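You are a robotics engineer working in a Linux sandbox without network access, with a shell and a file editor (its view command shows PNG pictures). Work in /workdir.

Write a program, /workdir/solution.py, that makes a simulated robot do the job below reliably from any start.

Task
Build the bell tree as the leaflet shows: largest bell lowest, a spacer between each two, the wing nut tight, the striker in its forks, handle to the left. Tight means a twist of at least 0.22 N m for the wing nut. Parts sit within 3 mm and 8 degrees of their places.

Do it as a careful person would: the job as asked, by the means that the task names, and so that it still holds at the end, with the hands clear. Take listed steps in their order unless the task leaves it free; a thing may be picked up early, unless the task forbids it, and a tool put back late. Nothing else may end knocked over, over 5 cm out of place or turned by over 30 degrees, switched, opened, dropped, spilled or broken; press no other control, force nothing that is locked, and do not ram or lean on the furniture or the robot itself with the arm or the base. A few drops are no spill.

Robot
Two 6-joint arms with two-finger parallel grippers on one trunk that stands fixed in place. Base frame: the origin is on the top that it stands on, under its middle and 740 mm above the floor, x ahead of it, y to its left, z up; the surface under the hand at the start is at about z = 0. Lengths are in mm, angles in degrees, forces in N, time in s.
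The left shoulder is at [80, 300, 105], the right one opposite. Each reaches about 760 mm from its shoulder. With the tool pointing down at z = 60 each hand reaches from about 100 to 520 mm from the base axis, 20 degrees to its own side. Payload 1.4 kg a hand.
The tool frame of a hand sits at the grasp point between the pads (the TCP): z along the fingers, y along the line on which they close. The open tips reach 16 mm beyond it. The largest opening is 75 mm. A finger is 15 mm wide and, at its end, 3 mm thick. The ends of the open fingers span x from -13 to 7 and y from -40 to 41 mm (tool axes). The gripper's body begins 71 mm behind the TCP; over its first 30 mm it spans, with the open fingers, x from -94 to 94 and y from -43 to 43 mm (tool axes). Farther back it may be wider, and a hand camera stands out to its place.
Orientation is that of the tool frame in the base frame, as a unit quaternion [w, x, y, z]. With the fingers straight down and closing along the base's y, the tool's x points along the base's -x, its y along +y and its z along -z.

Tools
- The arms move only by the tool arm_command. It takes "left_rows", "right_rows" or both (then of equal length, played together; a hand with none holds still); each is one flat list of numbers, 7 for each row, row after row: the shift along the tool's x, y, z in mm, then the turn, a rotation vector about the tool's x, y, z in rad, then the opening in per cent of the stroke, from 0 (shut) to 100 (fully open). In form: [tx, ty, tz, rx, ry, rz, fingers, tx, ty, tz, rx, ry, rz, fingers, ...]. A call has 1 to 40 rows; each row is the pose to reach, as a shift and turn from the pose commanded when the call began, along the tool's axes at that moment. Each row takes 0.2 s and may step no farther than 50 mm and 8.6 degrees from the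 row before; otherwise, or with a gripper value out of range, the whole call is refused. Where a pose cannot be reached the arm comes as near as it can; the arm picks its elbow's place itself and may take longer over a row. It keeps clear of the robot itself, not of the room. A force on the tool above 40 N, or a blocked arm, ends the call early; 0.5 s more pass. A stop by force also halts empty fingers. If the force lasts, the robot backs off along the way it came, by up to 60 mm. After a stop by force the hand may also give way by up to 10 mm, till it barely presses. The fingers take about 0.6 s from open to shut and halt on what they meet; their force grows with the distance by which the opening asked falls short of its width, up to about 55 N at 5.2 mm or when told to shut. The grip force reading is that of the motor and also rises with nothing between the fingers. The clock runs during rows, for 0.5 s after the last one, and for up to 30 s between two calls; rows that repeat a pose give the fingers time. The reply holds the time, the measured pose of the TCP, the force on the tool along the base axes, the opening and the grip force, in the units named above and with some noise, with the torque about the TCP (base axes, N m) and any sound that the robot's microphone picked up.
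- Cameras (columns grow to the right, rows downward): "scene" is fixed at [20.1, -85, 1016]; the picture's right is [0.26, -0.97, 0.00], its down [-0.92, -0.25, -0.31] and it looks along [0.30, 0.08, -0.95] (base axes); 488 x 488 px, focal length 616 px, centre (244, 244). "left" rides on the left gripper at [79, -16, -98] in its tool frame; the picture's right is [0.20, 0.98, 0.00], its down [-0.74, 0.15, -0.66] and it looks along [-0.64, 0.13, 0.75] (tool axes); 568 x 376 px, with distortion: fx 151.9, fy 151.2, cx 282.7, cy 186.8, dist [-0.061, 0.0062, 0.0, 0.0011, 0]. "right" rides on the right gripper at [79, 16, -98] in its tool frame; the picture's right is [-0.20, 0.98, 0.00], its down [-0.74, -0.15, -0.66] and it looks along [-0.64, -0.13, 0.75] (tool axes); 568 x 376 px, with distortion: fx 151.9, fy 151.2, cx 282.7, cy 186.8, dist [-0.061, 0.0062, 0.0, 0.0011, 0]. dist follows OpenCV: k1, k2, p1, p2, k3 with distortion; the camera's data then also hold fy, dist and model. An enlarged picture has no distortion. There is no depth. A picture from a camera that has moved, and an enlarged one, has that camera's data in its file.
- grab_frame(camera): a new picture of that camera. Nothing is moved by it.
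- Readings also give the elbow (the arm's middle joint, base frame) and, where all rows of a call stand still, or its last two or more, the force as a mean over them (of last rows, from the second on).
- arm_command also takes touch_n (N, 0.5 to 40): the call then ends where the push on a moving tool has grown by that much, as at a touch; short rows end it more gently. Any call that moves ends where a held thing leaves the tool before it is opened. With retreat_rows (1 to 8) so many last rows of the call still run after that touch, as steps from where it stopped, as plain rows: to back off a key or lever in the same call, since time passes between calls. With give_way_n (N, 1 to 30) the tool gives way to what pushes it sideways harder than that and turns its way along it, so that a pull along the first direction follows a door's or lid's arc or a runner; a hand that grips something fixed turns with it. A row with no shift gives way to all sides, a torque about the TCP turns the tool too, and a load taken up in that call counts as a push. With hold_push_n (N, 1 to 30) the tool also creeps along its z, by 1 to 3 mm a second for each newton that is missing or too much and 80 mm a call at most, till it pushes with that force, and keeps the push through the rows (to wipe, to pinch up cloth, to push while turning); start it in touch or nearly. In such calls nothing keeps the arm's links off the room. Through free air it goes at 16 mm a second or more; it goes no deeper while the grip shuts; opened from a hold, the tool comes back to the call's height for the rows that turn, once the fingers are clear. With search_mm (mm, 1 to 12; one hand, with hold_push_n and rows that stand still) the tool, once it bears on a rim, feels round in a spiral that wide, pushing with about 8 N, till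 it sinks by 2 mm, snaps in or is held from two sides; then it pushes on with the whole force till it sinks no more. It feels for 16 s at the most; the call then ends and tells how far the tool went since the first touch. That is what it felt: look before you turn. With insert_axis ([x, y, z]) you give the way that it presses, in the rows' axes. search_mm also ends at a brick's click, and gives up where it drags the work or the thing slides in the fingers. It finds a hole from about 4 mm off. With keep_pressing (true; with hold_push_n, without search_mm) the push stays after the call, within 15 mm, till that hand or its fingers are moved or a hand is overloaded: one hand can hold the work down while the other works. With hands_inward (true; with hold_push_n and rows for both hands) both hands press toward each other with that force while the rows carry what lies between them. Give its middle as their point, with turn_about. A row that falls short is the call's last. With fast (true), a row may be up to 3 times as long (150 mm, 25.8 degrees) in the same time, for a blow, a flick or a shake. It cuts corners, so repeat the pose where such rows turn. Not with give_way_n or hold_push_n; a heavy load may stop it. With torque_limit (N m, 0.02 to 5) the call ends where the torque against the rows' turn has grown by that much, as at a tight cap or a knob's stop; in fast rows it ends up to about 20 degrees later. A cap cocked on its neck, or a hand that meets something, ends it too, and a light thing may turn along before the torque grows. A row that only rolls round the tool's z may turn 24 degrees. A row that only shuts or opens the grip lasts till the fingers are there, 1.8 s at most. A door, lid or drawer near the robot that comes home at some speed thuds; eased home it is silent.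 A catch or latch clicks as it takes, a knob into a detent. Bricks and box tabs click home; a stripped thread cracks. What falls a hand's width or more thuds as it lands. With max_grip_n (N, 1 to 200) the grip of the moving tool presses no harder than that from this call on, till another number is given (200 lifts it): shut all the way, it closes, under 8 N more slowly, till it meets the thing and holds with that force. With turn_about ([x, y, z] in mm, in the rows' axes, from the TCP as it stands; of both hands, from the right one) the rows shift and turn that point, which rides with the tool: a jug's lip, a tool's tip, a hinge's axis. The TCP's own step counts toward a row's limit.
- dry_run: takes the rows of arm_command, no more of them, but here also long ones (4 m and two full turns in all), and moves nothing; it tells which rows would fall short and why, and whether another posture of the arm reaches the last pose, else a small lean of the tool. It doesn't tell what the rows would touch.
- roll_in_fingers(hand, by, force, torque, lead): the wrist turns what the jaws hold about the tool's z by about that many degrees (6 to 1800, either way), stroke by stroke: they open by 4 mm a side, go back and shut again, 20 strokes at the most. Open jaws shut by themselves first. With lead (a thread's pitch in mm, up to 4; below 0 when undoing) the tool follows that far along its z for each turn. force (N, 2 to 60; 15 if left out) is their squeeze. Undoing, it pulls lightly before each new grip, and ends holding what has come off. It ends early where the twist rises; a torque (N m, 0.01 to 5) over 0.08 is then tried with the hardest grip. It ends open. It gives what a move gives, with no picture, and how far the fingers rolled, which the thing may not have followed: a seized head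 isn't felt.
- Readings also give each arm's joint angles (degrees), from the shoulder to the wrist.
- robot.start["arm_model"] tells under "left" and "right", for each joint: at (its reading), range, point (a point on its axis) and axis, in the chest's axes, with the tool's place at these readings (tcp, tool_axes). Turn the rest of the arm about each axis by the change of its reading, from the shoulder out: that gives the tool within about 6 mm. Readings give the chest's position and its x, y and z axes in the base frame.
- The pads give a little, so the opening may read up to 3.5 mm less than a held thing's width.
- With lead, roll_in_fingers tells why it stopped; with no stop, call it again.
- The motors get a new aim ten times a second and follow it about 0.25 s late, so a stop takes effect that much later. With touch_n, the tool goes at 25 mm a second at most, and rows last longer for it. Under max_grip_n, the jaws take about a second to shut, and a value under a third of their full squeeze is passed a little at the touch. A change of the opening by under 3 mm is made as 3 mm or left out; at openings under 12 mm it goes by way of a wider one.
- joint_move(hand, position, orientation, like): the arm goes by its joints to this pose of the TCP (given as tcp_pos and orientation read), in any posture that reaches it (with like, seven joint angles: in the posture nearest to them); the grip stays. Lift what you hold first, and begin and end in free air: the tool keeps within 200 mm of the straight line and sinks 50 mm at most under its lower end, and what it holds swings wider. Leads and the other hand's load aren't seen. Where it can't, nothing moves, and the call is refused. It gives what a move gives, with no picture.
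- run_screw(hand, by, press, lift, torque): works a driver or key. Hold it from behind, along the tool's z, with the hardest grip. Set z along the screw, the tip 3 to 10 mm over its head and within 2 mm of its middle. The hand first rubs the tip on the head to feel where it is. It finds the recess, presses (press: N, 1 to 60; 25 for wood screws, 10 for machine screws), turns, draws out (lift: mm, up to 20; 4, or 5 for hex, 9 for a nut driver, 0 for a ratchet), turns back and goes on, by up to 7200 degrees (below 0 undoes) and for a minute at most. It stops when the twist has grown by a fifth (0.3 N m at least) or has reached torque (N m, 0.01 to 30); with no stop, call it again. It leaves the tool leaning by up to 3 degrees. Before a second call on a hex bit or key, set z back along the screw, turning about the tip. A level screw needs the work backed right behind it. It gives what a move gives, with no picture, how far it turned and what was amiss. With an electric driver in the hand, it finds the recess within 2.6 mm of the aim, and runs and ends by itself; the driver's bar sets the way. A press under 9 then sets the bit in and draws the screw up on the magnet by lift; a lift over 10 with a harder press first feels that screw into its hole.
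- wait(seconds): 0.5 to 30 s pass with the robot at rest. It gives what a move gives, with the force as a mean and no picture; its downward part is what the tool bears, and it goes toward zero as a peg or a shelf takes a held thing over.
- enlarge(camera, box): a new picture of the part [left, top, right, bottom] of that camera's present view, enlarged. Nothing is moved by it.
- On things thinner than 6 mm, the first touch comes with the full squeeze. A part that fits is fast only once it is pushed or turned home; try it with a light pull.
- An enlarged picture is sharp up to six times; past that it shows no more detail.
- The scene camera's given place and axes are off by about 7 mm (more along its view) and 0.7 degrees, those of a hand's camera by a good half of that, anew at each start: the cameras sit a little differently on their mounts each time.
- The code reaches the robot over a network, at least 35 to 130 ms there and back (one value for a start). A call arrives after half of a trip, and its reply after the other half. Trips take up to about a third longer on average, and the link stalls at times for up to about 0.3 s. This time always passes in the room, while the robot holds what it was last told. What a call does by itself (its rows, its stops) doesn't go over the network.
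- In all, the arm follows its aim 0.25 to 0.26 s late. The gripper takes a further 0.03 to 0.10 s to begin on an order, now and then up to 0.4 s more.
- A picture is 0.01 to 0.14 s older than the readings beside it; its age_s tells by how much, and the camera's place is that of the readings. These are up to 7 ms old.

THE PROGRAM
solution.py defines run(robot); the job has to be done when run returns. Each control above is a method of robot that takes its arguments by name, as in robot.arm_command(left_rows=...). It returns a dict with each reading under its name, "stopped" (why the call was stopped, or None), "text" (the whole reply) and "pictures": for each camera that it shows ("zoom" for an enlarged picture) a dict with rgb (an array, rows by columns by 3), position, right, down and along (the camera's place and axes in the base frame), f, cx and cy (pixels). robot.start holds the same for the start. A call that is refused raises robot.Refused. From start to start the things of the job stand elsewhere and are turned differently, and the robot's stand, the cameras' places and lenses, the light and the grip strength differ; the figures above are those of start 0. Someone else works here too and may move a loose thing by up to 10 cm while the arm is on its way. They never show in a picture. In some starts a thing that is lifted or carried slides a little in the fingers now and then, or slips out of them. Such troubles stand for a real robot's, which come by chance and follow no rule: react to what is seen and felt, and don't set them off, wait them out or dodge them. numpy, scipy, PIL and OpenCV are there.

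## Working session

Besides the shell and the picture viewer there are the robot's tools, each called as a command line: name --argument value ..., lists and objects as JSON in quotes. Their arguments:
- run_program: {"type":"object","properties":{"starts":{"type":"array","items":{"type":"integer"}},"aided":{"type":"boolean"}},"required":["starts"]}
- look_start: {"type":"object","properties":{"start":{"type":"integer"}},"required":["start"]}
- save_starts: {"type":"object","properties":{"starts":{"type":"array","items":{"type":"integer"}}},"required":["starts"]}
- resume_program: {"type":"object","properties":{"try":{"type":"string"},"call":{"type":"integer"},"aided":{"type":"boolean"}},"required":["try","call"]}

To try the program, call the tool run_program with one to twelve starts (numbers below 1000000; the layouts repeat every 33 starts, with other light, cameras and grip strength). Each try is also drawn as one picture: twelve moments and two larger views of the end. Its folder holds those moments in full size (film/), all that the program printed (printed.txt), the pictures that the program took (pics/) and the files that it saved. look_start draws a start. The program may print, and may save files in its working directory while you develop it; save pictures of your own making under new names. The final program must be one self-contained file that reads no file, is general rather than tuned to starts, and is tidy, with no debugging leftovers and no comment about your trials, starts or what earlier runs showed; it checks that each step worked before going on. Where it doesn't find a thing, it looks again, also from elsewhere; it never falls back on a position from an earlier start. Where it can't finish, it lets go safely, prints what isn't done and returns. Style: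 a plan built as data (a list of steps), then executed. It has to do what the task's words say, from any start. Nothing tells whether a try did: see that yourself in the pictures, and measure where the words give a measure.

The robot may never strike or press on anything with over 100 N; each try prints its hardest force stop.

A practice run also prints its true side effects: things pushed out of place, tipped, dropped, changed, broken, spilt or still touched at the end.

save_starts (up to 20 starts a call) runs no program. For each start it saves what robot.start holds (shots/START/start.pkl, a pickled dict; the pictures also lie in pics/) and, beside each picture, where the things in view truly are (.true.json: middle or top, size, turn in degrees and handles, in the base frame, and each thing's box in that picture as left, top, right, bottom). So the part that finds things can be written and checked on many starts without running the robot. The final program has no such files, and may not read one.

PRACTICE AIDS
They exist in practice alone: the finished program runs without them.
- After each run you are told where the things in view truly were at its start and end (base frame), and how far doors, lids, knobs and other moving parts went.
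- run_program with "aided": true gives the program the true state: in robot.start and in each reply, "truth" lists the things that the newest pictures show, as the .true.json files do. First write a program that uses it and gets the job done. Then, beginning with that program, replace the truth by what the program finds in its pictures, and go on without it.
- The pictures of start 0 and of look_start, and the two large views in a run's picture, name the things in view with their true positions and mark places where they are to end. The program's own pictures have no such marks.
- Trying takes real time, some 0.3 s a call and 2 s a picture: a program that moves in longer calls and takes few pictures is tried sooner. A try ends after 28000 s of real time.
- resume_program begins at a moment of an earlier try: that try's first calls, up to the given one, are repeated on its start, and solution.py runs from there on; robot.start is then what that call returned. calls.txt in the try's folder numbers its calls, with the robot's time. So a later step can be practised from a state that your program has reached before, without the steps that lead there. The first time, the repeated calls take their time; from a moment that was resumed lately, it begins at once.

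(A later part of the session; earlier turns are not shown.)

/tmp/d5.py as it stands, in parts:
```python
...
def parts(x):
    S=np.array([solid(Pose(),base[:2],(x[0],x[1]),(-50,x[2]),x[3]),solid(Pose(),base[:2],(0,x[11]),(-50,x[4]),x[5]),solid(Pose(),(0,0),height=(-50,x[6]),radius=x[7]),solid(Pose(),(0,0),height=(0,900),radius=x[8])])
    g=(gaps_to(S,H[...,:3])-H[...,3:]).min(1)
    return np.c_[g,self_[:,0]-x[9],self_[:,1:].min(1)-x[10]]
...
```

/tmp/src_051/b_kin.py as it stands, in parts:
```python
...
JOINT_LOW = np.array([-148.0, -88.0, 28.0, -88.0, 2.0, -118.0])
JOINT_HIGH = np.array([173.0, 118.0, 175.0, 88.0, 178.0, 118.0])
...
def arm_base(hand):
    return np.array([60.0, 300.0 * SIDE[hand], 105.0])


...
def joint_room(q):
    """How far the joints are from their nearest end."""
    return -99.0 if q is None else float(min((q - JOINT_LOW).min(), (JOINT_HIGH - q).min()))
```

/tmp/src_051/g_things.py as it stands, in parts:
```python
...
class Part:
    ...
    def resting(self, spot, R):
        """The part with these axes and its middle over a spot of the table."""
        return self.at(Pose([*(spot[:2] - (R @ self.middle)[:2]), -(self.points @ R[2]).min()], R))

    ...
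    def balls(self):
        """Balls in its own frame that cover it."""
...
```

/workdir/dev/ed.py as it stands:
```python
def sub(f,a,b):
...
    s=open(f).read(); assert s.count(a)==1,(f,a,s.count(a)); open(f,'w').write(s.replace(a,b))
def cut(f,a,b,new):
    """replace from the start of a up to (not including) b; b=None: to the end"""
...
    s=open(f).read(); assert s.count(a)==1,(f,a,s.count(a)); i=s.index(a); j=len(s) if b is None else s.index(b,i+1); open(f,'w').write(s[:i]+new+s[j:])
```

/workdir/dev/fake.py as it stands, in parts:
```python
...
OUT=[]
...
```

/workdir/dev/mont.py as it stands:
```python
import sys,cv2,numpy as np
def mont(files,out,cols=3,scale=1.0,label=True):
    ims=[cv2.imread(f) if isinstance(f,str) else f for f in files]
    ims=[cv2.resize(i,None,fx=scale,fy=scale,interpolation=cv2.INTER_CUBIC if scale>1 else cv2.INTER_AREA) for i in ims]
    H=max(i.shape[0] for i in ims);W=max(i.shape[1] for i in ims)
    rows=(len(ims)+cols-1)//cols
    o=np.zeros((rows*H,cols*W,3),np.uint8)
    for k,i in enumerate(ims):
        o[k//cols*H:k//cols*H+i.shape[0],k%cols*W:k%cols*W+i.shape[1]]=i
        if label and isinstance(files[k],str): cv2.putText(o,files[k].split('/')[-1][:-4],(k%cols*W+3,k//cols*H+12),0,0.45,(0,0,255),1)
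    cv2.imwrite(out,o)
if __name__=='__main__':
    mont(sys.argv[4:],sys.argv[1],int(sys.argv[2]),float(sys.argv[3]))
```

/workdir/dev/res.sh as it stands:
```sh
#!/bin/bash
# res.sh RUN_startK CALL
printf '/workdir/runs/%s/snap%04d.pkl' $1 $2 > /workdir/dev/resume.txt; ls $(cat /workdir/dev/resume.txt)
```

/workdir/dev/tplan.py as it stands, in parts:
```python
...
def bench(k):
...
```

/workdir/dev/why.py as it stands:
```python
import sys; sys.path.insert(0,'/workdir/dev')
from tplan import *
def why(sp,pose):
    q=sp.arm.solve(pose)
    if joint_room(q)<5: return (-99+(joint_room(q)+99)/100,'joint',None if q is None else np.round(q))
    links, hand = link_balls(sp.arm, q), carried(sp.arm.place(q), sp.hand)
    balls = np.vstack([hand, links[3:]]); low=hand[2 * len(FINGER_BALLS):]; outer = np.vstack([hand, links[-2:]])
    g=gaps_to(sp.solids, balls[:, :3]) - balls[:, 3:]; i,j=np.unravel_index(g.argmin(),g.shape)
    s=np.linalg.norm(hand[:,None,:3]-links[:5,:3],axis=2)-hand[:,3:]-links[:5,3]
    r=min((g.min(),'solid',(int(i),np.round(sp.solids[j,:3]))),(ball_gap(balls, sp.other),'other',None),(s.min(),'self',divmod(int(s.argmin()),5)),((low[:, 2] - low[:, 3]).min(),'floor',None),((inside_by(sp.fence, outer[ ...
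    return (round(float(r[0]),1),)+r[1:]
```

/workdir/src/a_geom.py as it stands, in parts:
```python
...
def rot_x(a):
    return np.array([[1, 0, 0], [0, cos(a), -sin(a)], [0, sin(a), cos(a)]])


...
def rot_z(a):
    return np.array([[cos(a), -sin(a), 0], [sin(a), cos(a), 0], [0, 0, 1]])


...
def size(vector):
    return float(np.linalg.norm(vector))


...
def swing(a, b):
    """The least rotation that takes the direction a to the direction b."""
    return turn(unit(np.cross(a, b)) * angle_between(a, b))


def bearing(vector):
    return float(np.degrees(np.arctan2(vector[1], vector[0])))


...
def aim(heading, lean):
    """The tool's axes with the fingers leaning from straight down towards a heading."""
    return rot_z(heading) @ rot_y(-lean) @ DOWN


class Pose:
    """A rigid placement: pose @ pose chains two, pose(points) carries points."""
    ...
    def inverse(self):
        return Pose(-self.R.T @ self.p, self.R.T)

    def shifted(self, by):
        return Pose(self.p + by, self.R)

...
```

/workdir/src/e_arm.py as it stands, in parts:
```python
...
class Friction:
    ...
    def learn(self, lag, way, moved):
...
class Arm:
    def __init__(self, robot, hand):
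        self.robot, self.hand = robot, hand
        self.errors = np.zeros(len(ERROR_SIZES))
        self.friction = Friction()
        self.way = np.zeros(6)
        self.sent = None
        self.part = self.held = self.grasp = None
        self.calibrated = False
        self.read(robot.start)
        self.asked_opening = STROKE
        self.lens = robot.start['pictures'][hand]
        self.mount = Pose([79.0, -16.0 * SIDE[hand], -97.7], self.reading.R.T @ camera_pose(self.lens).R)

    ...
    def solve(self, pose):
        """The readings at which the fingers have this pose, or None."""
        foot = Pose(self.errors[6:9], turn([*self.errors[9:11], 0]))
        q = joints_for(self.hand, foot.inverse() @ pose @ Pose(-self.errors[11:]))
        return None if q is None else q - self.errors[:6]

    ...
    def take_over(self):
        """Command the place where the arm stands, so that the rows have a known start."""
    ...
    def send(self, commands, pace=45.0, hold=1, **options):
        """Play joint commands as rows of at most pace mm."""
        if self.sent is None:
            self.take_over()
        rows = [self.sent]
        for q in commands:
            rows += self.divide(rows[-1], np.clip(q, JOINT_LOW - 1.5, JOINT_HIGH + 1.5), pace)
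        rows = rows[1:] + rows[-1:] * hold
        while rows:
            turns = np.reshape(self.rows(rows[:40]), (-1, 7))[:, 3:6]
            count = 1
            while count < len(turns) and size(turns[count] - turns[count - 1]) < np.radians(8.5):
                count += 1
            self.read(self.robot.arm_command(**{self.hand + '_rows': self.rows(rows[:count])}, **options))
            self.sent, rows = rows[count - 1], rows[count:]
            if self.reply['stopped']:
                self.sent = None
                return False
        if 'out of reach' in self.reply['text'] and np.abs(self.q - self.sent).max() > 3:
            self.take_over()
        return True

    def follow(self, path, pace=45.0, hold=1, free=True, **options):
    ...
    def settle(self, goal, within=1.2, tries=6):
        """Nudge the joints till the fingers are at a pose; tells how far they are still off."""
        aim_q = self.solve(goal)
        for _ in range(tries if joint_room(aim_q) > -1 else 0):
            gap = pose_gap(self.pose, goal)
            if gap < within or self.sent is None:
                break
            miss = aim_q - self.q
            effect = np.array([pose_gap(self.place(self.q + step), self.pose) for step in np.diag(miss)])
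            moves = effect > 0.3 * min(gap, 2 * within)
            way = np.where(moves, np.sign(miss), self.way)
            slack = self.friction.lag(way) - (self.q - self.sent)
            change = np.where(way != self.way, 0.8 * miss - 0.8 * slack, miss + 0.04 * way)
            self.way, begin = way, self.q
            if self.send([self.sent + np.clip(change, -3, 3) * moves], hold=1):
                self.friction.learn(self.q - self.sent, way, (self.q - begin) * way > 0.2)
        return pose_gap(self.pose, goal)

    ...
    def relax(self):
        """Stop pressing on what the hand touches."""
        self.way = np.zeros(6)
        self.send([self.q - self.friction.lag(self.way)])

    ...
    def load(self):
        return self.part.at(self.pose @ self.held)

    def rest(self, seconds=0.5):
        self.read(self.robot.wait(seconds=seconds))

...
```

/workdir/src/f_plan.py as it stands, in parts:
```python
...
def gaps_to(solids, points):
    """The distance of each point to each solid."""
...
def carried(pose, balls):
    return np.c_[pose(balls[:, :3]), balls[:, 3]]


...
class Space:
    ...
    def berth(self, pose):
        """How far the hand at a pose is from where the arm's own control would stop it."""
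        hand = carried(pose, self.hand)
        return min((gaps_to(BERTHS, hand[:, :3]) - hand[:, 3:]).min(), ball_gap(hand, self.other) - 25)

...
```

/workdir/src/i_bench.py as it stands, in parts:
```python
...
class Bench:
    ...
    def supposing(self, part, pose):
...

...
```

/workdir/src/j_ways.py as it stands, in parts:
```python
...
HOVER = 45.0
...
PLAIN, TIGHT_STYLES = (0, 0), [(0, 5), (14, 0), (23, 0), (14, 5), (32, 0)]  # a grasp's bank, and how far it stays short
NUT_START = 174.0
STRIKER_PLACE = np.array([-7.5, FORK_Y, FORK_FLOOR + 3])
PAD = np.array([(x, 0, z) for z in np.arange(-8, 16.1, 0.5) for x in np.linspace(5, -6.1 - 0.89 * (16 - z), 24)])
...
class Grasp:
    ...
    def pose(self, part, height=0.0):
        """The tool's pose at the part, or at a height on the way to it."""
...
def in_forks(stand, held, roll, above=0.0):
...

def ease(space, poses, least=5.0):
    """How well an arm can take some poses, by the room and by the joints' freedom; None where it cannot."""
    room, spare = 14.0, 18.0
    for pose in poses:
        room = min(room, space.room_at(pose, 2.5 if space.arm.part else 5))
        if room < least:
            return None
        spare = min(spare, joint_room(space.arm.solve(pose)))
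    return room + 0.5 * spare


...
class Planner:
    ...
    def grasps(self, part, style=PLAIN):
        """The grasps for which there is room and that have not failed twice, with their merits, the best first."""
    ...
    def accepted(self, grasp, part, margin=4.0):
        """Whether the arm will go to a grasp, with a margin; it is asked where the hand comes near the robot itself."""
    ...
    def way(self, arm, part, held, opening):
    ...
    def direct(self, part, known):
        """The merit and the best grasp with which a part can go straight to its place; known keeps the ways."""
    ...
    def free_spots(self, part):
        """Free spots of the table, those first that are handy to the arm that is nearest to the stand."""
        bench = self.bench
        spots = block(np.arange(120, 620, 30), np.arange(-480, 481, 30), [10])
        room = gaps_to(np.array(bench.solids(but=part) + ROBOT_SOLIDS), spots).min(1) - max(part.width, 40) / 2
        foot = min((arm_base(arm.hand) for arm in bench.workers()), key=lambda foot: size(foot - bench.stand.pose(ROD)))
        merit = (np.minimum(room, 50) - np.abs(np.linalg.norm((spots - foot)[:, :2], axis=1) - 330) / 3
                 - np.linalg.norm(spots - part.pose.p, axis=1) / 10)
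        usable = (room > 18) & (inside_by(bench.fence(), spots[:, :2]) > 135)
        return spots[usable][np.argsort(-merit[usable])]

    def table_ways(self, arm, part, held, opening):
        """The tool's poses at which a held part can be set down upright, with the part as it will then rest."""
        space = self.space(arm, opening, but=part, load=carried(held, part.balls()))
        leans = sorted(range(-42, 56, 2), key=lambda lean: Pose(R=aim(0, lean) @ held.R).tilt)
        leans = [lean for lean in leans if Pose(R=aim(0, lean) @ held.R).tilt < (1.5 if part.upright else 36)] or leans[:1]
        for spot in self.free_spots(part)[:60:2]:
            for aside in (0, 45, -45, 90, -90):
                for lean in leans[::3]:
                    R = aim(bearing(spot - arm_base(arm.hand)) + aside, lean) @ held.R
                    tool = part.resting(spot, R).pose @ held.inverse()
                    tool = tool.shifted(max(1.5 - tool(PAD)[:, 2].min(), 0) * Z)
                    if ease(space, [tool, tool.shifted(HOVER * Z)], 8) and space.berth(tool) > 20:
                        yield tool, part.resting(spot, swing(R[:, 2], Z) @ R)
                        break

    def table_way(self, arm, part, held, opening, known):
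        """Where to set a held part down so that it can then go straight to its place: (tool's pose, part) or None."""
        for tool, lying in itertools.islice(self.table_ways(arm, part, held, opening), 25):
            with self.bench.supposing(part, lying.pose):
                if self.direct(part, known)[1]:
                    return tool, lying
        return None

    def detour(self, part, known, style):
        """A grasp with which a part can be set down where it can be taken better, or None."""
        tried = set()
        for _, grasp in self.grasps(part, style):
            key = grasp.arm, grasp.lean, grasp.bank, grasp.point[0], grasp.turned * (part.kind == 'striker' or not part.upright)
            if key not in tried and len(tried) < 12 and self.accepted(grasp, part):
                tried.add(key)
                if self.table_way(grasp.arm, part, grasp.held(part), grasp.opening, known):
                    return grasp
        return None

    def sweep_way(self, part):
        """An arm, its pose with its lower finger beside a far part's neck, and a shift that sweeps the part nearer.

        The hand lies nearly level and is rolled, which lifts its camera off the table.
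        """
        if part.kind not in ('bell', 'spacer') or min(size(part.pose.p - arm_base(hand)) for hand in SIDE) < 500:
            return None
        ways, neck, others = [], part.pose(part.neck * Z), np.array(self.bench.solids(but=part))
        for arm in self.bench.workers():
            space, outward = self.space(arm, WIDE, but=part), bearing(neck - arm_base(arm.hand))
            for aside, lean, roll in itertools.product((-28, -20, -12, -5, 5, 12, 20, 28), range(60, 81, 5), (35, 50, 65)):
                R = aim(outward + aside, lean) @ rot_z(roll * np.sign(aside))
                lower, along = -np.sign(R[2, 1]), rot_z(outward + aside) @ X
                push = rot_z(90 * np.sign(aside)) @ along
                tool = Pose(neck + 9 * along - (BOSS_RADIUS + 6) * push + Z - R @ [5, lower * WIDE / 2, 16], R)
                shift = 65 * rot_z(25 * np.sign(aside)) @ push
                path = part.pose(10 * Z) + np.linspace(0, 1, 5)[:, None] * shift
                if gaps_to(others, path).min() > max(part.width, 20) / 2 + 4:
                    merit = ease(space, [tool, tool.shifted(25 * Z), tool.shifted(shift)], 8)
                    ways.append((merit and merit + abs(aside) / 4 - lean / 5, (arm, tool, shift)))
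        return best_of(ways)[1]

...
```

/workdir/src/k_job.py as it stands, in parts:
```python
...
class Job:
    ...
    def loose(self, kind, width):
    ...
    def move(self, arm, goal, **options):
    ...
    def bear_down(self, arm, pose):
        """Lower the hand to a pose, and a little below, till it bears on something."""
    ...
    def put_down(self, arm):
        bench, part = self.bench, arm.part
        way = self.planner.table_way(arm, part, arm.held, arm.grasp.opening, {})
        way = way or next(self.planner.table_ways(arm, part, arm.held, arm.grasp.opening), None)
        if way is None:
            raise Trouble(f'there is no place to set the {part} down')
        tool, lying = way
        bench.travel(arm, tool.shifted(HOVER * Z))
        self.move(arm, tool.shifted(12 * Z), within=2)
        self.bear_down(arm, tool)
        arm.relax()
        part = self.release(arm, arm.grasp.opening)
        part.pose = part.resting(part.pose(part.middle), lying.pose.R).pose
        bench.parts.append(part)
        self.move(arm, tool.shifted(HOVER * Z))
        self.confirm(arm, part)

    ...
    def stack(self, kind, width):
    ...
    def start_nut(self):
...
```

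```bash
cd /workdir && grep -h "would meet\|out of reach" runs/054_start171/log.txt runs/054_start168/log.txt runs/054_start132/log.txt | cut -c1-200 | head -8
cat > /tmp/e1.py <<'E'
import sys; sys.path.insert(0,'dev')
from ed import *
f='src/e_arm.py'
sub(f,"""        if 'out of reach' in self.reply['text'] and np.abs(self.q - self.sent).max() > 3:
            self.take_over()
        return True
""","""        self.balked = 'would meet' in self.reply['text']
        if self.balked or 'out of reach' in self.reply['text'] and np.abs(self.q - self.sent).max() > 3:
            self.take_over()
        return True
""")
sub(f,"        self.calibrated = False\n","        self.calibrated = self.balked = False\n")
sub(f,"            if gap < within or self.sent is None:\n","            if gap < within or self.sent is None or self.balked:\n")
sub(f,"self.friction.learn(self.q - self.sent, way, (self.q - begin) * way > 0.2)","self.friction.learn(self.q - self.sent, self.way, (self.q - begin) * self.way > 0.2)")
f='src/j_ways.py'
sub(f,"""def ease(space, poses, least=5.0):""",'''def tilt_at(lean, held):
    """The tilt of a held part when the hand has some lean."""
    return Pose(R=aim(0, lean) @ held.R).tilt


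def ease(space, poses, least=5.0):''')
sub(f,"NUT_START = 174.0\n","TABLE_LEANS = range(-42, 47, 2)\nNUT_START = 174.0\n")
sub(f,"np.arange(120, 620, 30), np.arange(-480, 481, 30), [10])","np.arange(180, 620, 30), np.arange(-480, 481, 30), [10])")
cut(f,"    def table_ways(self","    def sweep_way(self",'''    def table_ways(self, arm, part, held, opening):
        """The tool's poses at which a held part can be set down, with the part as it will then rest.

        It is set upright if the hand can lean far enough for that, and otherwise on its side.
        """
        space = self.space(arm, opening, but=part, load=carried(held, part.balls()))
        least = min(tilt_at(lean, held) for lean in TABLE_LEANS)
        wanted = 0 if least < 28 else 86
        leans = sorted(TABLE_LEANS, key=lambda lean: abs(tilt_at(lean, held) - wanted))[:1 if part.upright else 5]
        for spot in self.free_spots(part)[:60:2]:
            for aside, lean in itertools.product((0, 45, -45, 90, -90), leans[::2]):
                R = aim(bearing(spot - arm_base(arm.hand)) + aside, lean) @ held.R
                tool = part.resting(spot, R).pose @ held.inverse()
                tool = tool.shifted(max(1.5 - tool(PAD)[:, 2].min(), 0) * Z)
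                if ease(space, [tool, tool.shifted(HOVER * Z)], 8) and space.berth(tool) > 20:
                    yield tool, part.resting(spot, R if wanted else swing(R[:, 2], Z) @ R)

    def table_way(self, arm, part, held, opening, known):
        """Where to set a held part down so that it can be taken better: (tool's pose, part) or None."""
        ways = itertools.groupby(self.table_ways(arm, part, held, opening), lambda way: round(way[1].pose.yaw))
        for tool, lying in itertools.islice((next(alike) for _, alike in ways), 25):
            with self.bench.supposing(part, lying.pose):
                if self.direct(part, known)[1] if part.upright else any(abs(grasp.lean) > 30 for _, grasp in self.grasps(part)):
                    return tool, lying
        return None

    def detour(self, part, known, style):
        """A grasp with which a part can be set down where it can be taken better, or None."""
        def worth(choice):
            held = choice[1].held(part)
            return choice[0] - min(tilt_at(lean, held) for lean in TABLE_LEANS)

        tried, choices = set(), self.grasps(part, style)
        for _, grasp in choices if part.upright else sorted(choices, key=worth, reverse=True):
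            key = grasp.arm, grasp.lean, grasp.bank, grasp.point[0], grasp.turned * (part.kind == 'striker' or not part.upright)
            if key not in tried and len(tried) < 12 and self.accepted(grasp, part):
                tried.add(key)
                if self.table_way(grasp.arm, part, grasp.held(part), grasp.opening, known):
                    return grasp
        return None

''')
E
echo; cat dev/ed.py; sed -n 1,114p src/a_geom.py
```

```text
535 615s  TEXT right hand out of reach, approached as far as the  arm can: row 1 (row 1: the arm would meet the robot's body; short by 16.0 mm and
536 616s  TEXT right hand out of reach, approached as far as the  arm can: row 1 (row 1: the arm would meet the robot's body; short by 4.0 mm and 
537 617s  TEXT right hand out of reach, approached as far as the  arm can: row 1 (row 1: the arm would meet the robot's body; short by 4.0 mm and 
538 618s  TEXT right hand out of reach, approached as far as the  arm can: row 1 (row 1: the arm would meet the robot's body; short by 4.0 mm and 
656 730s  TEXT right hand out of reach, approached as far as the  arm can: row 16 (row 16: the arm would meet the robot's body; short by 3.0 mm an
657 731s  TEXT right hand out of reach, approached as far as the  arm can: row 1 (row 1: the arm would meet the robot's body; short by 4.0 mm and 
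658 732s  TEXT right hand out of reach, approached as far as the  arm can: row 1 (row 1: the arm would meet the robot's body; short by 4.0 mm and 
660 733s  TEXT right hand out of reach, approached as far as the  arm can: row 1 (row 1: the arm would meet the robot's body; short by 4.0 mm and 

def sub(f,a,b):
    f='/workdir/src/'+f if not f.startswith(('dev','src','/')) else f
    s=open(f).read(); assert s.count(a)==1,(f,a,s.count(a)); open(f,'w').write(s.replace(a,b))
def cut(f,a,b,new):
    """replace from the start of a up to (not including) b; b=None: to the end"""
    f='/workdir/src/'+f if not f.startswith(('dev','src','/')) else f
    s=open(f).read(); assert s.count(a)==1,(f,a,s.count(a)); i=s.index(a); j=len(s) if b is None else s.index(b,i+1); open(f,'w').write(s[:i]+new+s[j:])
import collections
import contextlib
import copy
import itertools

import cv2
import numpy as np
from scipy.optimize import least_squares
from scipy.sparse.csgraph import dijkstra
from scipy.spatial import ConvexHull
from scipy.spatial.transform import Rotation

# Lengths are in mm and angles in degrees.

# ---------------------------------------------------------------- geometry

X, Y, Z = np.eye(3)
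DOWN = np.diag([-1.0, 1.0, -1.0])


def cos(angle):
    return np.cos(np.radians(angle))


def sin(angle):
    return np.sin(np.radians(angle))


def rot_x(a):
    return np.array([[1, 0, 0], [0, cos(a), -sin(a)], [0, sin(a), cos(a)]])


def rot_y(a):
    return np.array([[cos(a), 0, sin(a)], [0, 1, 0], [-sin(a), 0, cos(a)]])


def rot_z(a):
    return np.array([[cos(a), -sin(a), 0], [sin(a), cos(a), 0], [0, 0, 1]])


def turn(vector):
    """The rotation matrix of a rotation vector."""
    return cv2.Rodrigues(np.radians(np.asarray(vector, float)))[0]


def turn_of(matrix):
    """The rotation vector of a rotation matrix."""
    return np.degrees(Rotation.from_matrix(matrix).as_rotvec())


def size(vector):
    return float(np.linalg.norm(vector))


def unit(vector):
    return vector / (np.linalg.norm(vector, axis=-1, keepdims=True) + 1e-12)


def angle_between(a, b):
    return float(np.degrees(np.arctan2(size(np.cross(a, b)), np.dot(a, b))))


def swing(a, b):
    """The least rotation that takes the direction a to the direction b."""
    return turn(unit(np.cross(a, b)) * angle_between(a, b))


def bearing(vector):
    return float(np.degrees(np.arctan2(vector[1], vector[0])))


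def wrap(angle, period=360.0):
    return (angle + period / 2) % period - period / 2


def aim(heading, lean):
    """The tool's axes with the fingers leaning from straight down towards a heading."""
    return rot_z(heading) @ rot_y(-lean) @ DOWN


class Pose:
    """A rigid placement: pose @ pose chains two, pose(points) carries points."""

    def __init__(self, p=(0, 0, 0), R=None):
        self.p = np.array(p, float)
        self.R = np.eye(3) if R is None else np.array(R, float)

    def __call__(self, points):
        return np.asarray(points, float) @ self.R.T + self.p

    def __matmul__(self, other):
        return Pose(self(other.p), self.R @ other.R)

    def inverse(self):
        return Pose(-self.R.T @ self.p, self.R.T)

    def shifted(self, by):
        return Pose(self.p + by, self.R)

    def turned(self, R, about):
        return Pose(R @ (self.p - about) + about, R @ self.R)

    def towards(self, other, share):
        return Pose(self.p + (other.p - self.p) * share, turn(turn_of(other.R @ self.R.T) * share) @ self.R)

    @property
    def yaw(self):
        return bearing(self.R[:, 0])

    @property
    def tilt(self):
        return angle_between(self.R[:, 2], Z)
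```

```bash
cd /workdir && cat > /tmp/e1.py <<'E'
import sys; sys.path.insert(0,'dev')
from ed import *
f='src/e_arm.py'
sub(f,"""        if 'out of reach' in self.reply['text'] and np.abs(self.q - self.sent).max() > 3:
            self.take_over()
        return True
""","""        self.balked = 'would meet' in self.reply['text']
        if self.balked or 'out of reach' in self.reply['text'] and np.abs(self.q - self.sent).max() > 3:
            self.take_over()
        return True
""")
sub(f,"        self.calibrated = False\n","        self.calibrated = self.balked = False\n")
sub(f,"            if gap < within or self.sent is None:\n","            if gap < within or self.sent is None or self.balked:\n")
sub(f,"self.friction.learn(self.q - self.sent, way, (self.q - begin) * way > 0.2)","self.friction.learn(self.q - self.sent, self.way, (self.q - begin) * self.way > 0.2)")
f='src/j_ways.py'
sub(f,"""def ease(space, poses, least=5.0):""",'''def tilt_at(lean, held):
    """The tilt of a held part when the hand has some lean."""
    return Pose(R=aim(0, lean) @ held.R).tilt


def ease(space, poses, least=5.0):''')
sub(f,"np.arange(120, 620, 30), np.arange(-480, 481, 30), [10])","np.arange(180, 620, 30), np.arange(-480, 481, 30), [10])")
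cut(f,"    def table_ways(self","    def sweep_way(self",'''    def table_ways(self, arm, part, held, opening):
        """The tool's poses at which a held part can be set down, with the part as it will then rest.

        A part that lay on its side is laid down so again if the hand cannot lean far enough to right it.
        """
        space, spots = self.space(arm, opening, but=part, load=carried(held, part.balls())), self.free_spots(part)[:60:2]
        for tilt, slack in [(0, 0)] if part.upright else [(0, 27), (86, 8)]:
            leans = sorted(range(-42, 56, 2), key=lambda lean: abs(tilt_at(lean, held) - tilt))
            leans = [lean for lean in leans if abs(tilt_at(lean, held) - tilt) < slack][::2] if slack else leans[:1]
            for spot, aside in itertools.product(spots, (0, 45, -45, 90, -90)):
                for lean in leans:
                    R = aim(bearing(spot - arm_base(arm.hand)) + aside, lean) @ held.R
                    tool = part.resting(spot, R).pose @ held.inverse()
                    tool = tool.shifted(max(1.5 - tool(PAD)[:, 2].min(), 0) * Z)
                    if ease(space, [tool, tool.shifted(HOVER * Z)], 8) and space.berth(tool) > 20:
                        yield tool, part.resting(spot, R if tilt else swing(R[:, 2], Z) @ R)
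                        break

    def table_way(self, arm, part, held, opening, known):
        """Where to set a held part down so that it can then go straight to its place, or at least be righted."""
        for tool, resting in itertools.islice(self.table_ways(arm, part, held, opening), 25):
            with self.bench.supposing(part, resting.pose):
                if self.direct(part, known)[1] if part.upright else any(abs(grasp.lean) > 30 for _, grasp in self.grasps(part)):
                    return tool, resting
        return None

    def detour(self, part, known, style):
        """A grasp with which a part can be set down where it can be taken better, or None."""
        tried, choices = set(), self.grasps(part, style)
        if not part.upright:
            choices.sort(key=lambda choice: min(tilt_at(lean, choice[1].held(part)) for lean in (-42, 46)) - choice[0])
        for _, grasp in choices:
            key = grasp.arm, grasp.lean, grasp.bank, grasp.point[0], grasp.turned * (part.kind == 'striker' or not part.upright)
            if key not in tried and len(tried) < 12 and self.accepted(grasp, part):
                tried.add(key)
                if self.table_way(grasp.arm, part, grasp.held(part), grasp.opening, known):
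                    return grasp
        return None

''')
sub(f,"""                shift = 65 * rot_z(25 * np.sign(aside)) @ push
                path = part.pose(10 * Z) + np.linspace(0, 1, 5)[:, None] * shift
                if gaps_to(others, path).min() > max(part.width, 20) / 2 + 4:
                    merit = ease(space, [tool, tool.shifted(25 * Z), tool.shifted(shift)], 8)
                    ways.append((merit and merit + abs(aside) / 4 - lean / 5, (arm, tool, shift)))
""","""                shifts = np.outer((5, 15, 25, 35, 45, 55, 65), rot_z(25 * np.sign(aside)) @ push)
                free = gaps_to(others, part.pose(10 * Z) + shifts).min(1) > max(part.width, 20) / 2 + 4
                if free[:3].all():
                    shift = shifts[np.cumprod(free).sum() - 1]
                    merit = ease(space, [tool, tool.shifted(25 * Z), tool.shifted(shift)], 8)
                    ways.append((merit and merit + size(shift) / 4 + abs(aside) / 4 - lean / 5, (arm, tool, shift)))
""")
f='src/k_job.py'
sub(f,"        tool, lying = way\n","        tool, resting = way\n")
sub(f,"""        self.bear_down(arm, tool)
        arm.relax()
""","""        if part.upright or arm.load().pose.tilt < 20:
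            self.bear_down(arm, tool)
        else:
            self.move(arm, tool.shifted(Z), within=1.0, free=False)
        arm.relax()
""")
sub(f,"part.resting(part.pose(part.middle), lying.pose.R)","part.resting(part.pose(part.middle), resting.pose.R)")
E
python3 /tmp/e1.py && dev/build.sh && cat dev/lib.py | head -20; cat /tmp/layouts.txt | tr '\n' ' '; sed -n '/^468 /,$p' runs/054_start196/log.txt | cut -c1-150 | head -20
```

```text
2633 lines
import glob,sys,pickle,json
sys.path.insert(0,'/workdir/dev')
for _f in sorted(glob.glob('/workdir/src/*.py')): exec(compile(open(_f).read(),_f,'exec'))
from mont import mont
np.set_printoptions(precision=2,suppress=True,linewidth=170)
def draw(view,pieces,pose,s=2,im=None,col=(0,0,255),crop=False):
    if im is None:
        im=view.rgb[:,:,::-1].copy(); im[view.hidden>0]=im[view.hidden>0]*0.8+[50,0,50]
        im=cv2.resize(im.clip(0,255).astype(np.uint8),None,fx=s,fy=s,interpolation=cv2.INTER_CUBIC)
    allp=[]
    for piece,P,u,n in trace(view,pieces,pose):
        off,st=edge_offsets(view,piece.edge,u,n,2); allp.append(u)
        for a,o,t in zip(u,off,st): cv2.circle(im,tuple(int(v) for v in (a+.5)*s),1,(0,255,0) if t>.03 and abs(o)<1.2 else col,-1)
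    if crop and allp:
        u=np.vstack(allp)*s; a=np.maximum(u.min(0)-20,0).astype(int); b=(u.max(0)+20).astype(int); im=im[a[1]:b[1],a[0]:b[0]]
    return im
051_start132 044_start100 044_start101 044_start102 051_start136 044_start104 044_start105 049_start139 049_start140 049_start141 049_start142 051_start143 049_start144 040_start46 049_start146 049_start147 049_start148 049_start149 049_start150 049_start151 051_start152 042_start54 051_start154 051_start155 051_start156 042_start58 042_start59 042_start60 051_start160 051_start161 051_start162 042_start97 051_start164468 539s sight_fitted -> <[ 433.6 -243.   125.1] y-62 t0> 0.80/53 
468 539s STEP put the 64 mm bell on the rod
469 548s > recover
473 553s > recover
477 564s > recover
481 576s > recover
485 588s > recover
489 599s > recover
493 610s GAVE UP no hand can get at the 64 mm bell
493 610s STEP 
493 610s STEP 
493 610s END cpu 157
```

```bash
cd /workdir && cat > /tmp/t1.py <<'E'
import sys; sys.path.insert(0,'/workdir/dev')
from fake import *
import fake
job=load('054_start196',468); BENCH[0]=job.bench
p=job.loose('bell',64)[0]; print(p.pose.p)
w=job.planner.sweep_way(p); print(w and (w[0].hand,w[1].p,w[2]))
try:
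    job.stack('bell',64)
except Trouble as e: print(e)
print(OUT)
job=load('054_start132',708); BENCH[0]=job.bench; OUT.clear()
_pd=Job.put_down
def pd(s,a):
    _pd(s,a); print('put',s.bench.parts[-1].pose.p,s.bench.parts[-1].pose.tilt)
Job.put_down=pd
t=time.time(); job.start_nut(); print(OUT,time.time()-t)
job=load('054_start132',708); BENCH[0]=job.bench; OUT.clear()
n=job.loose('nut',0)[0]; n.pose=n.resting(np.array([147.5,27.2,0]),rot_z(113)@rot_x(123)).pose
t=time.time(); job.start_nut(); print(OUT,time.time()-t)
E
BERTH=-10 python3 /tmp/t1.py
```

```text
[ 784.22 -326.02    1.35]
('right', array([ 783.  , -333.5 ,   52.88]), array([-16.4 ,  30.92,   0.  ]))
['SWEEP', 'r55b32', 'PUT', 'r35']
put [179.93  -2.1    0.  ] 5.91033163245209e-11
['l42', 'PUT', 'l40'] 2.3654825687408447
put [183.46 -10.98   8.43] 85.48386652932724
put [178.99  -0.72   0.  ] 5.923438984296088e-11
['l42', 'PUT', 'l42', 'PUT', 'l35'] 2.30958890914917
```

```bash
cd /workdir && dev/res.sh 054_start132 708
```

```text
/workdir/runs/054_start132/snap0708.pkl
```

resume_program --try "054_start132" --call 708

```text
start 132: the program ran to its end; ended at 1728 s after 486 calls; force stops 0; side effects: none; picture: runs/055_start132/film.png
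truly, at the start (base frame, mm): bell tree stand middle [368.0, 7.0, 89.0], turned -159.0 degrees; cup bell middle [400.0, -170.0, 18.0], turned -91.0 degrees; spacer middle [152.0, 54.0, 5.0], turned -121.0 degrees; cup bell middle [427.0, 324.0, 17.0], turned -125.0 degrees; spacer middle [251.0, 159.0, 5.0], turned -77.0 degrees; cup bell middle [307.0, -288.0, 16.0], turned -7.0 degrees; spacer middle [323.0, 151.0, 5.0], turned 88.0 degrees; cup bell middle [426.0, 174.0, 15.0], turned 132.0 degrees; spacer middle [288.0, 333.0, 5.0], turned -54.0 degrees; cup bell middle [459.0, -291.0, 14.0], turned -70.0 degrees; spacer middle [110.0, 234.0, 5.0], turned -125.0 degrees; cup bell middle [299.0, -172.0, 13.0], turned -81.0 degrees; striker middle [160.0, -180.0, 7.0], turned -106.0 degrees; wing nut middle [186.0, 219.0, 9.0], turned 178.0 degrees; leaflet middle [598.0, 23.0, 133.0], turned -89.0 degrees
truly, at the end (base frame, mm): bell tree stand middle [368.0, 7.0, 89.0], turned -159.0 degrees; cup bell middle [373.0, -6.0, 43.0], turned -72.0 degrees; cup bell middle [373.0, -6.0, 65.0], turned -121.0 degrees; cup bell middle [374.0, -5.0, 87.0], turned 13.0 degrees; spacer middle [373.0, -6.0, 66.0], turned 3.0 degrees; cup bell middle [373.0, -6.0, 109.0], turned 54.0 degrees; spacer middle [373.0, -6.0, 129.0], turned 43.0 degrees; cup bell middle [373.0, -6.0, 131.0], turned -51.0 degrees; cup bell middle [373.0, -6.0, 153.0], turned -64.0 degrees; striker middle [361.0, 60.0, 33.0], turned -158.0 degrees; wing nut middle [373.0, -6.0, 176.0], turned -39.0 degrees
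Stopped: the right arm finds no clear way. Not done: slide the striker to the middle; take the hands away.
```

```bash
cd /workdir && grep -v "swing to\|twist\|follow_nut\|sight_near\|sight_fitted" runs/055_start132/log.txt | cut -c1-170 | awk 'NR<32 || /STEP|TROUBLE|STOP/' | head -80; tail -40 runs/055_start132/log.txt | cut -c1-170
```

```text
708 0s STEP start the wing nut on the thread
711 0s > take nut<[190.6 207.9   6.9] y-2 t93> left lean 42 turned 180 bank 0 short 0 at [ 0.   0.  16.5]
717 891s   inspect -> nut<[185.9 206.3   8.8] y-2 t89> 0.84/297 
717 891s  confirm left nut<[185.9 206.3   8.8] y-2 t89> -> True  
721 894s  move z28 off [-0.4 -0.2  1.1] 0.6 deg op 60.70 F [1.1 1.1 1.3]
722 894s  refit nut moved [-1.4 -1.   0.2] turn [-0.4 -0.1  0.4] 0.84/333
723 896s  move z11 off [-0.5 -1.3 -1.1] 1.0 deg op 60.70 F [0.8 1.4 1.3]
724 896s  refit nut moved [-0.3 -0.8 -0.1] turn [ 0.2  0.3 -1. ] 0.86/340
725 898s  move z5 off [-0.7 -0.1 -0.3] 0.4 deg op 60.70 F [1.  0.7 1.6]
727 903s  move z50 off [ 0.5 -1.9 -2.8] 0.6 deg op 41.40 F [ 0.6 -0.6 -1.4]
728 903s   refit nut moved [-0.3  0.3  0.1] turn [ 3.2 -0.1 -3.5] 0.86/313
728 903s  sight_held -> True 0.83/331 0.86/339 0.86/313 
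728 903s > put_down left
730 911s  move z27 off [-0.5 -0.9  0.3] 0.3 deg op 41.40 F [0.1 0.5 0.5]
733 914s  move z16 off [ 0.2 -0.6  0.3] 0.4 deg op 41.40 seat [179.  -74.5   4.2] F [ 1.8 -3.9  3.2]
736 918s  move z60 off [-0.1  0.5 -6.4] 1.3 deg op 61.30 F [-0.3 -0.7 -0.8]
737 918s   inspect -> nut<[184.9  -3.2   5. ] y72 t0> 0.84/260 
737 918s  confirm left nut<[184.9  -3.2   5. ] y72 t0> -> True  
737 918s > take nut<[184.9  -3.2   5. ] y72 t0> left lean 45 turned 180 bank 0 short 0 at [0.  0.  5.5]
739 925s   inspect -> nut<[185.9  -4.7   2.3] y72 t1> 0.79/199 
739 925s  confirm left nut<[185.9  -4.7   2.3] y72 t1> -> True  
742 929s  move z30 off [1.4 1.7 0.5] 1.0 deg op 37.40 F [-0.9  1.1  0.4]
743 929s  refit nut moved [-1.4 -0.1 -0.7] turn [-0.6 -0.3 -0.1] 0.81/185
744 932s  move z13 off [-0.9 -0.4 -1.1] 0.3 deg op 37.40 F [0.4 1.1 0.2]
745 932s  refit nut moved [-0.1 -0.1  0.1] turn [0.2 0.5 0.4] 0.79/157
747 934s  move z7 off [ 0.  -0.  -0.8] 0.4 deg op 37.40 F [-1.1  1.2  0.4]
749 938s  move z52 off [-1.1  0.3 -1.9] 0.4 deg op 15.80 F [-0.1 -0.1 -2. ]
750 938s   refit nut moved [-0.2 -0.4  0.2] turn [0.7 0.8 0.2] 0.83/165
750 938s  sight_held -> True 0.80/184 0.79/157 0.83/165 
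750 938s > enter left 6.03
752 944s   refit nut moved [-0.1 -0.   0.2] turn [ 0.1 -0.1 -0.3] 0.81/159
776 971s STEP turn the wing nut tight
800 1025s  STOP stopped in row 22 (left hand): the torque grew by the amount asked; the commanded pose is 
826 1070s  STOP stopped in row 4 (left hand): the torque grew by the amount asked; the commanded pose is n
851 1130s  STOP stopped in row 40 (left hand): the torque grew by the amount asked; the commanded pose is 
883 1193s  STOP stopped in row 25 (left hand): the torque grew by the amount asked; the commanded pose is 
895 1212s  STOP stopped in row 5 (left hand): the torque grew by the amount asked; the commanded pose is n
911 1245s  STOP stopped in row 26 (left hand): the torque grew by the amount asked; the commanded pose is 
950 1331s  STOP stopped in row 26 (left hand): the torque grew by the amount asked; the commanded pose is 
1008 1457s  STOP stopped in row 4 (left hand): the torque grew by the amount asked; the commanded pose is n
1034 1510s  STOP stopped in row 25 (left hand): the torque grew by the amount asked; the commanded pose is 
1047 1528s  STOP stopped in row 4 (left hand): the torque grew by the amount asked; the commanded pose is n
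1060 1547s STEP lay the striker in its forks
1117 1614s TROUBLE in recover the right arm cannot go straight on 
1121 1618s STEP slide the striker to the middle
1193 1724s STEP 
1193 1724s STEP 
1110 1605s move z35 off [1.4 0.2 0.3] 0.4 deg op 14.50 seat [ -8.7 -65.8  36.4] F [4.1 6.  2.7]
1113 1608s > recover
1117 1614s TROUBLE in recover the right arm cannot go straight on 
1120 1618s  sight_near -> <[372.1   7.    2.5] y-158 t0> 0.95/245 0.92/606 
1121 1618s sight_fitted -> <[366.5  60.2  34.9] y-156 t36> 0.78/106 cpu 2
1121 1618s STEP slide the striker to the middle
1124 1624s  sight_near -> <[373.2   4.9   1.7] y-159 t0> 0.94/716 0.94/716 
1125 1624s sight_fitted -> <[361.3  56.6  34.1] y-158 t12> 0.81/85 cpu 2
1128 1630s  sight_near -> <[372.2   6.7   1.2] y-158 t0> 0.93/656 0.93/656 
1129 1630s sight_fitted -> <[366.8  60.7  33.3] y-157 t16> 0.85/87 
1129 1630s > recover
1136 1641s  sight_near -> <[372.8   6.9   1.5] y-158 t0> 0.86/412 0.81/781 
1137 1641s sight_fitted -> <[367.3  61.8  33.5] y-158 t10> 0.82/107 cpu 2
1140 1647s  sight_near -> <[374.2   4.9   0.9] y-159 t0> 0.87/375 0.81/770 
1141 1647s sight_fitted -> <[368.4  59.7  32.7] y-158 t11> 0.84/113 cpu 3
1141 1647s > recover
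1148 1658s  sight_near -> <[372.8   6.8   2.1] y-158 t0> 0.85/382 0.77/708 
1149 1658s sight_fitted -> <[367.1  61.7  34. ] y-158 t8> 0.78/144 cpu 2
1152 1664s  sight_near -> <[374.4   4.4   2.1] y-159 t0> 0.81/281 0.75/536 
1153 1664s sight_fitted -> <[365.8  57.7  34. ] y-158 t34> 0.90/110 cpu 3
1153 1664s > recover
1160 1676s  sight_near -> <[373.    8.3   3.9] y-158 t1> 0.87/339 0.73/646 
1161 1676s sight_fitted -> <[368.3  63.4  36. ] y-158 t11> 0.80/113 cpu 2
1164 1683s  sight_near -> <[374.3   5.5   1.6] y-159 t0> 0.95/278 0.93/662 
1165 1683s sight_fitted -> <[368.7  58.8  34.2] y-156 t36> 0.83/102 cpu 3
1165 1683s > recover
1172 1695s  sight_near -> <[374.3   5.4   3.3] y-159 t0> 0.87/346 0.82/747 
1173 1695s sight_fitted -> <[368.7  60.   35.5] y-158 t11> 0.82/92 cpu 3
1176 1700s  sight_near -> <[374.    5.    2.2] y-159 t0> 0.89/356 0.80/739 
1177 1700s sight_fitted -> <[368.5  59.9  34.2] y-158 t11> 0.83/100 cpu 2
1177 1700s > recover
1184 1710s  sight_near -> <[374.4   5.4   1.5] y-159 t0> 0.87/343 0.81/771 
1185 1710s sight_fitted -> <[368.7  60.1  33.6] y-159 t5> 0.87/110 cpu 3
1188 1716s  sight_near -> <[373.2   3.9   1.2] y-159 t0> 0.90/755 0.90/755 
1189 1716s sight_fitted -> <[367.9  59.1  33.2] y-158 t5> 0.88/91 cpu 2
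1189 1716s > recover
1193 1724s GAVE UP the right arm finds no clear way
1193 1724s STEP 
1193 1724s STEP 
1194 1728s END cpu 115
```

View /workdir/runs/055_start132/film.png

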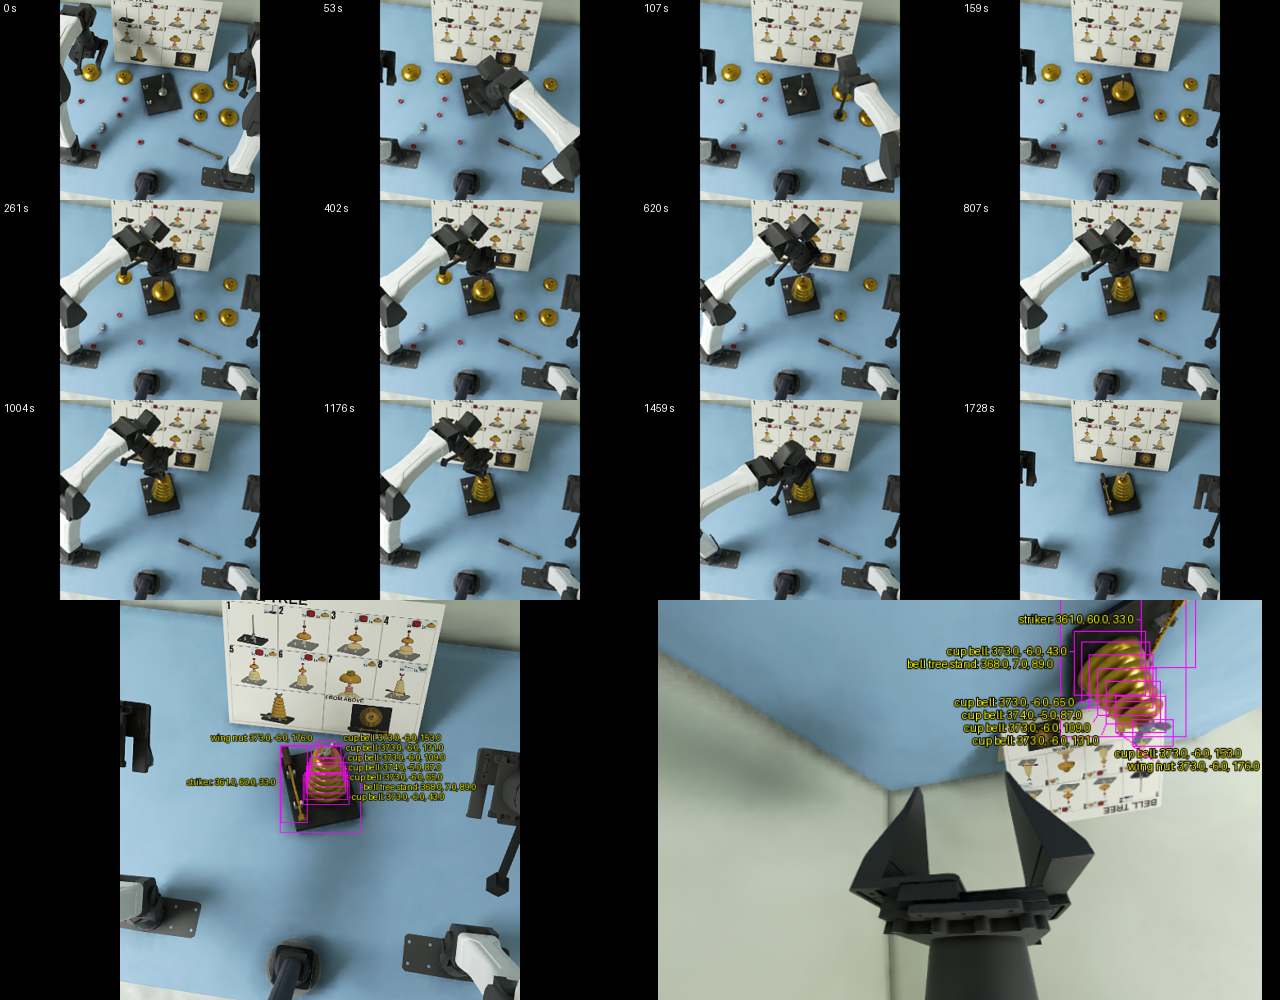

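```bash
cd /workdir && sed -n '/^1060 .*STEP/,/^1121 .*STEP/p' runs/055_start132/log.txt | cut -c1-170; cat > /tmp/t2.py <<'E'
import sys; sys.path.insert(0,'/workdir/dev')
from snap import *
job=load('055_start132',1121); b=job.bench
arm,roll=job.laid_by; print(arm.hand,roll,arm.grasp.lean,arm.grasp.point,arm.grasp.turned)
for along in (0,-2.5):
  for above in (0,8,16,25,35,45):
    p=in_forks(b.stand.pose@Pose(along*X),arm.held,roll,above); q=arm.solve(p); print(along,above,q,q is not None and joint_room(q))
print(JOINT_LOW,JOINT_HIGH)
E
python3 /tmp/t2.py
```

```text
1060 1547s STEP lay the striker in its forks
1061 1547s > take striker<[ 164.5 -180.2   10.3] y-106 t0> right lean 20 turned 180 bank 0 short 0 at [-76.  -0.  -0.]
1067 1556s   inspect -> striker<[ 161.7 -186.6   11.2] y-106 t0> 0.98/91 
1067 1556s  confirm right striker<[ 161.7 -186.6   11.2] y-106 t0> -> True  
1072 1562s  move z30 off [-1.2 -1.1 -1.2] 0.5 deg op 34.60 F [-0.4 -2.3 -1.3]
1073 1562s  refit striker moved [-0.4 -1.2  0.6] turn [-0.1  0.   0.1] 1.00/96
1074 1563s  move z14 off [-2.1 -0.4  0.1] 0.7 deg op 34.60 F [-0.2  0.4  2.2]
1075 1563s  refit striker moved [0.6 0.6 0.7] turn [-0.3  0.1 -0.6] 0.91/83
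1079 1568s  move z9 off [-0.3 -0.  -0.1] 0.1 deg op 34.60 F [ 0.9 -0.5 -2.4]
1081 1571s  move z54 off [-0.7 -4.4 -1.2] 0.9 deg op 14.70 F [-1.4 -0.5 -3. ]
1082 1571s   refit striker moved [-0.4  0.3  2.3] turn [0.4 3.4 1.1] 0.68/13
1082 1571s  sight_held -> True 1.00/96 0.91/83 0.68/13 
1090 1584s  refit striker moved [-0.4  0.1  0.5] turn [-0.   0.1 -0.1] 0.83/15
1090 1584s sight_held -> True 0.83/15 
1092 1584s sight_near -> <[374.    2.9   3.1] y-158 t0> 0.94/281 0.91/574 
1092 1584s  seat [16.3 70.6 67.8]
1099 1594s move z49 off [-0.3 -0.6  3.6] 0.3 deg op 14.70 F [1.9 1.4 1.5]
1100 1594s  refit striker moved [-0.7 -0.  -0.4] turn [-0.  -1.7  0.1] 0.78/14
1100 1594s sight_held -> True 0.78/14 
1102 1594s sight_near -> <[374.9   4.7   3.4] y-158 t0> 0.86/574 0.86/574 
1102 1594s  seat [ 7.8 64.1 49.1]
1109 1604s move z42 off [1.3 0.6 0.5] 0.4 deg op 14.70 F [0.9 2.8 0. ]
1110 1605s move z35 off [1.4 0.2 0.3] 0.4 deg op 14.50 seat [ -8.7 -65.8  36.4] F [4.1 6.  2.7]
1113 1608s > recover
1117 1614s TROUBLE in recover the right arm cannot go straight on 
1120 1618s  sight_near -> <[372.1   7.    2.5] y-158 t0> 0.95/245 0.92/606 
1121 1618s sight_fitted -> <[366.5  60.2  34.9] y-156 t36> 0.78/106 cpu 2
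1121 1618s STEP slide the striker to the middle
right 0 20 [-76.  -0.  -0.] 180
0 0 [48.36 52.46 46.61 60.09 99.12 24.74] 18.605215563743087
0 8 [48.34 52.76 44.23 62.16 99.11 24.73] 16.23496247794632
0 16 [48.33 53.21 41.57 64.37 99.11 24.72] 13.574547144790564
0 25 [48.31 53.95 38.12 67.08 99.1  24.7 ] 10.122758599941527
0 35 [48.29 55.21 33.43 70.5  99.09 24.68] 5.432824482236676
0 45 [48.27 57.34 26.99 74.81 99.09 24.66] -1.0063311409771671
-2.5 0 [48.23 53.35 44.98 60.81 99.07 24.63] 16.97526253068395
-2.5 8 [48.22 53.71 42.49 62.94 99.07 24.61] 14.488176153474853
-2.5 16 [48.2  54.24 39.67 65.23 99.06 24.6 ] 11.669612882296818
-2.5 25 [48.19 55.11 35.95 68.06 99.06 24.58] 7.953393603225635
-2.5 35 [48.17 56.64 30.73 71.76 99.05 24.56] 2.726424323935497
-2.5 45 [48.15 59.57 22.66 76.9  99.05 24.55] -5.337272633624252
[-148.  -88.   28.  -88.    2. -118.] [173. 118. 175.  88. 178. 118.]
```

```bash
cd /workdir && cat src/b_kin.py; python3 - <<'E'
import pickle
s=pickle.load(open('/workdir/shots/0/start.pkl','rb'))
m=s['arm_model']['right']
for j in m['joints'] if 'joints' in m else m: print(j)
E
ls runs/055_start132/d11[2-5]*sight_fitted*.jpg; python3 dev/mont.py /tmp/m.png 2 1.2 $(ls runs/055_start132/d11[2-5]*sight_fitted*.jpg | sed -n '2,3p;5p;7p')
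```

```text
# ---------------------------------------------------------------- the arms' kinematics

SIDE = {'left': 1.0, 'right': -1.0}
JOINT_LOW = np.array([-148.0, -88.0, 28.0, -88.0, 2.0, -118.0])
JOINT_HIGH = np.array([173.0, 118.0, 175.0, 88.0, 178.0, 118.0])
UPPER_ARM, FOREARM, WRIST_DROP = 264.0, np.array([245.0, 0.0, 60.0]), 74.0
WRIST_IN_TOOL = np.array([-44.0, 0.0, -166.3])
TIP = np.array([0.0, 0.0, 16.0])


def arm_base(hand):
    return np.array([60.0, 300.0 * SIDE[hand], 105.0])


def arm_chain(hand, q):
    """The shoulder, the elbow, the wrist's first joint and the wrist's middle, and the tool's pose."""
    s = SIDE[hand]
    R = rot_z(-s * q[0])
    points = [arm_base(hand) + R @ (20 * X)]
    for angle, link in ((q[1], UPPER_ARM * Z), (q[2] - 90, FOREARM), (q[3] - 90, -WRIST_DROP * Z)):
        R = R @ rot_y(angle)
        points.append(points[-1] + R @ link)
    R = R @ rot_x(s * (q[4] - 90)) @ rot_z(s * q[5]) @ DOWN
    return points, Pose(points[-1] - R @ WRIST_IN_TOOL, R)


def tool_pose(hand, q):
    return arm_chain(hand, q)[1]


def joints_for(hand, pose):
    """The joint angles that give a tool pose, or None where it lies too far off."""
    s = SIDE[hand]
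    wrist = pose(WRIST_IN_TOOL) - arm_base(hand)
    heading = bearing(wrist)
    M = rot_z(-heading) @ pose.R @ DOWN
    pitch, roll = bearing([M[2, 2], M[0, 2]]), bearing([M[1, 1], M[1, 0]])
    sideways = -np.degrees(np.arcsin(np.clip(M[1, 2], -1, 1)))
    reach = np.array([size(wrist[:2]) - 20 + WRIST_DROP * sin(pitch), wrist[2] + WRIST_DROP * cos(pitch)])
    bend = (UPPER_ARM ** 2 + size(reach) ** 2 - size(FOREARM) ** 2) / (2 * UPPER_ARM * size(reach))
    if abs(bend) > 1:
        return None
    shoulder = 90 - bearing(reach) - np.degrees(np.arccos(bend))
    forearm = bearing(FOREARM[::2]) - bearing(reach - UPPER_ARM * np.array([sin(shoulder), cos(shoulder)]))
    return np.array([-s * heading, shoulder, forearm - shoulder + 90, pitch - forearm + 90, 90 + s * sideways, s * roll])


def joint_room(q):
    """How far the joints are from their nearest end."""
    return -99.0 if q is None else float(min((q - JOINT_LOW).min(), (JOINT_HIGH - q).min()))


at
range
point
axis
slides
tcp
tool_axes
runs/055_start132/d1121_111_sight_fitted.jpg
runs/055_start132/d1125_114_sight_fitted.jpg
runs/055_start132/d1129_117_sight_fitted.jpg
runs/055_start132/d1137_120_sight_fitted.jpg
runs/055_start132/d1141_123_sight_fitted.jpg
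runs/055_start132/d1149_126_sight_fitted.jpg
runs/055_start132/d1153_129_sight_fitted.jpg
```

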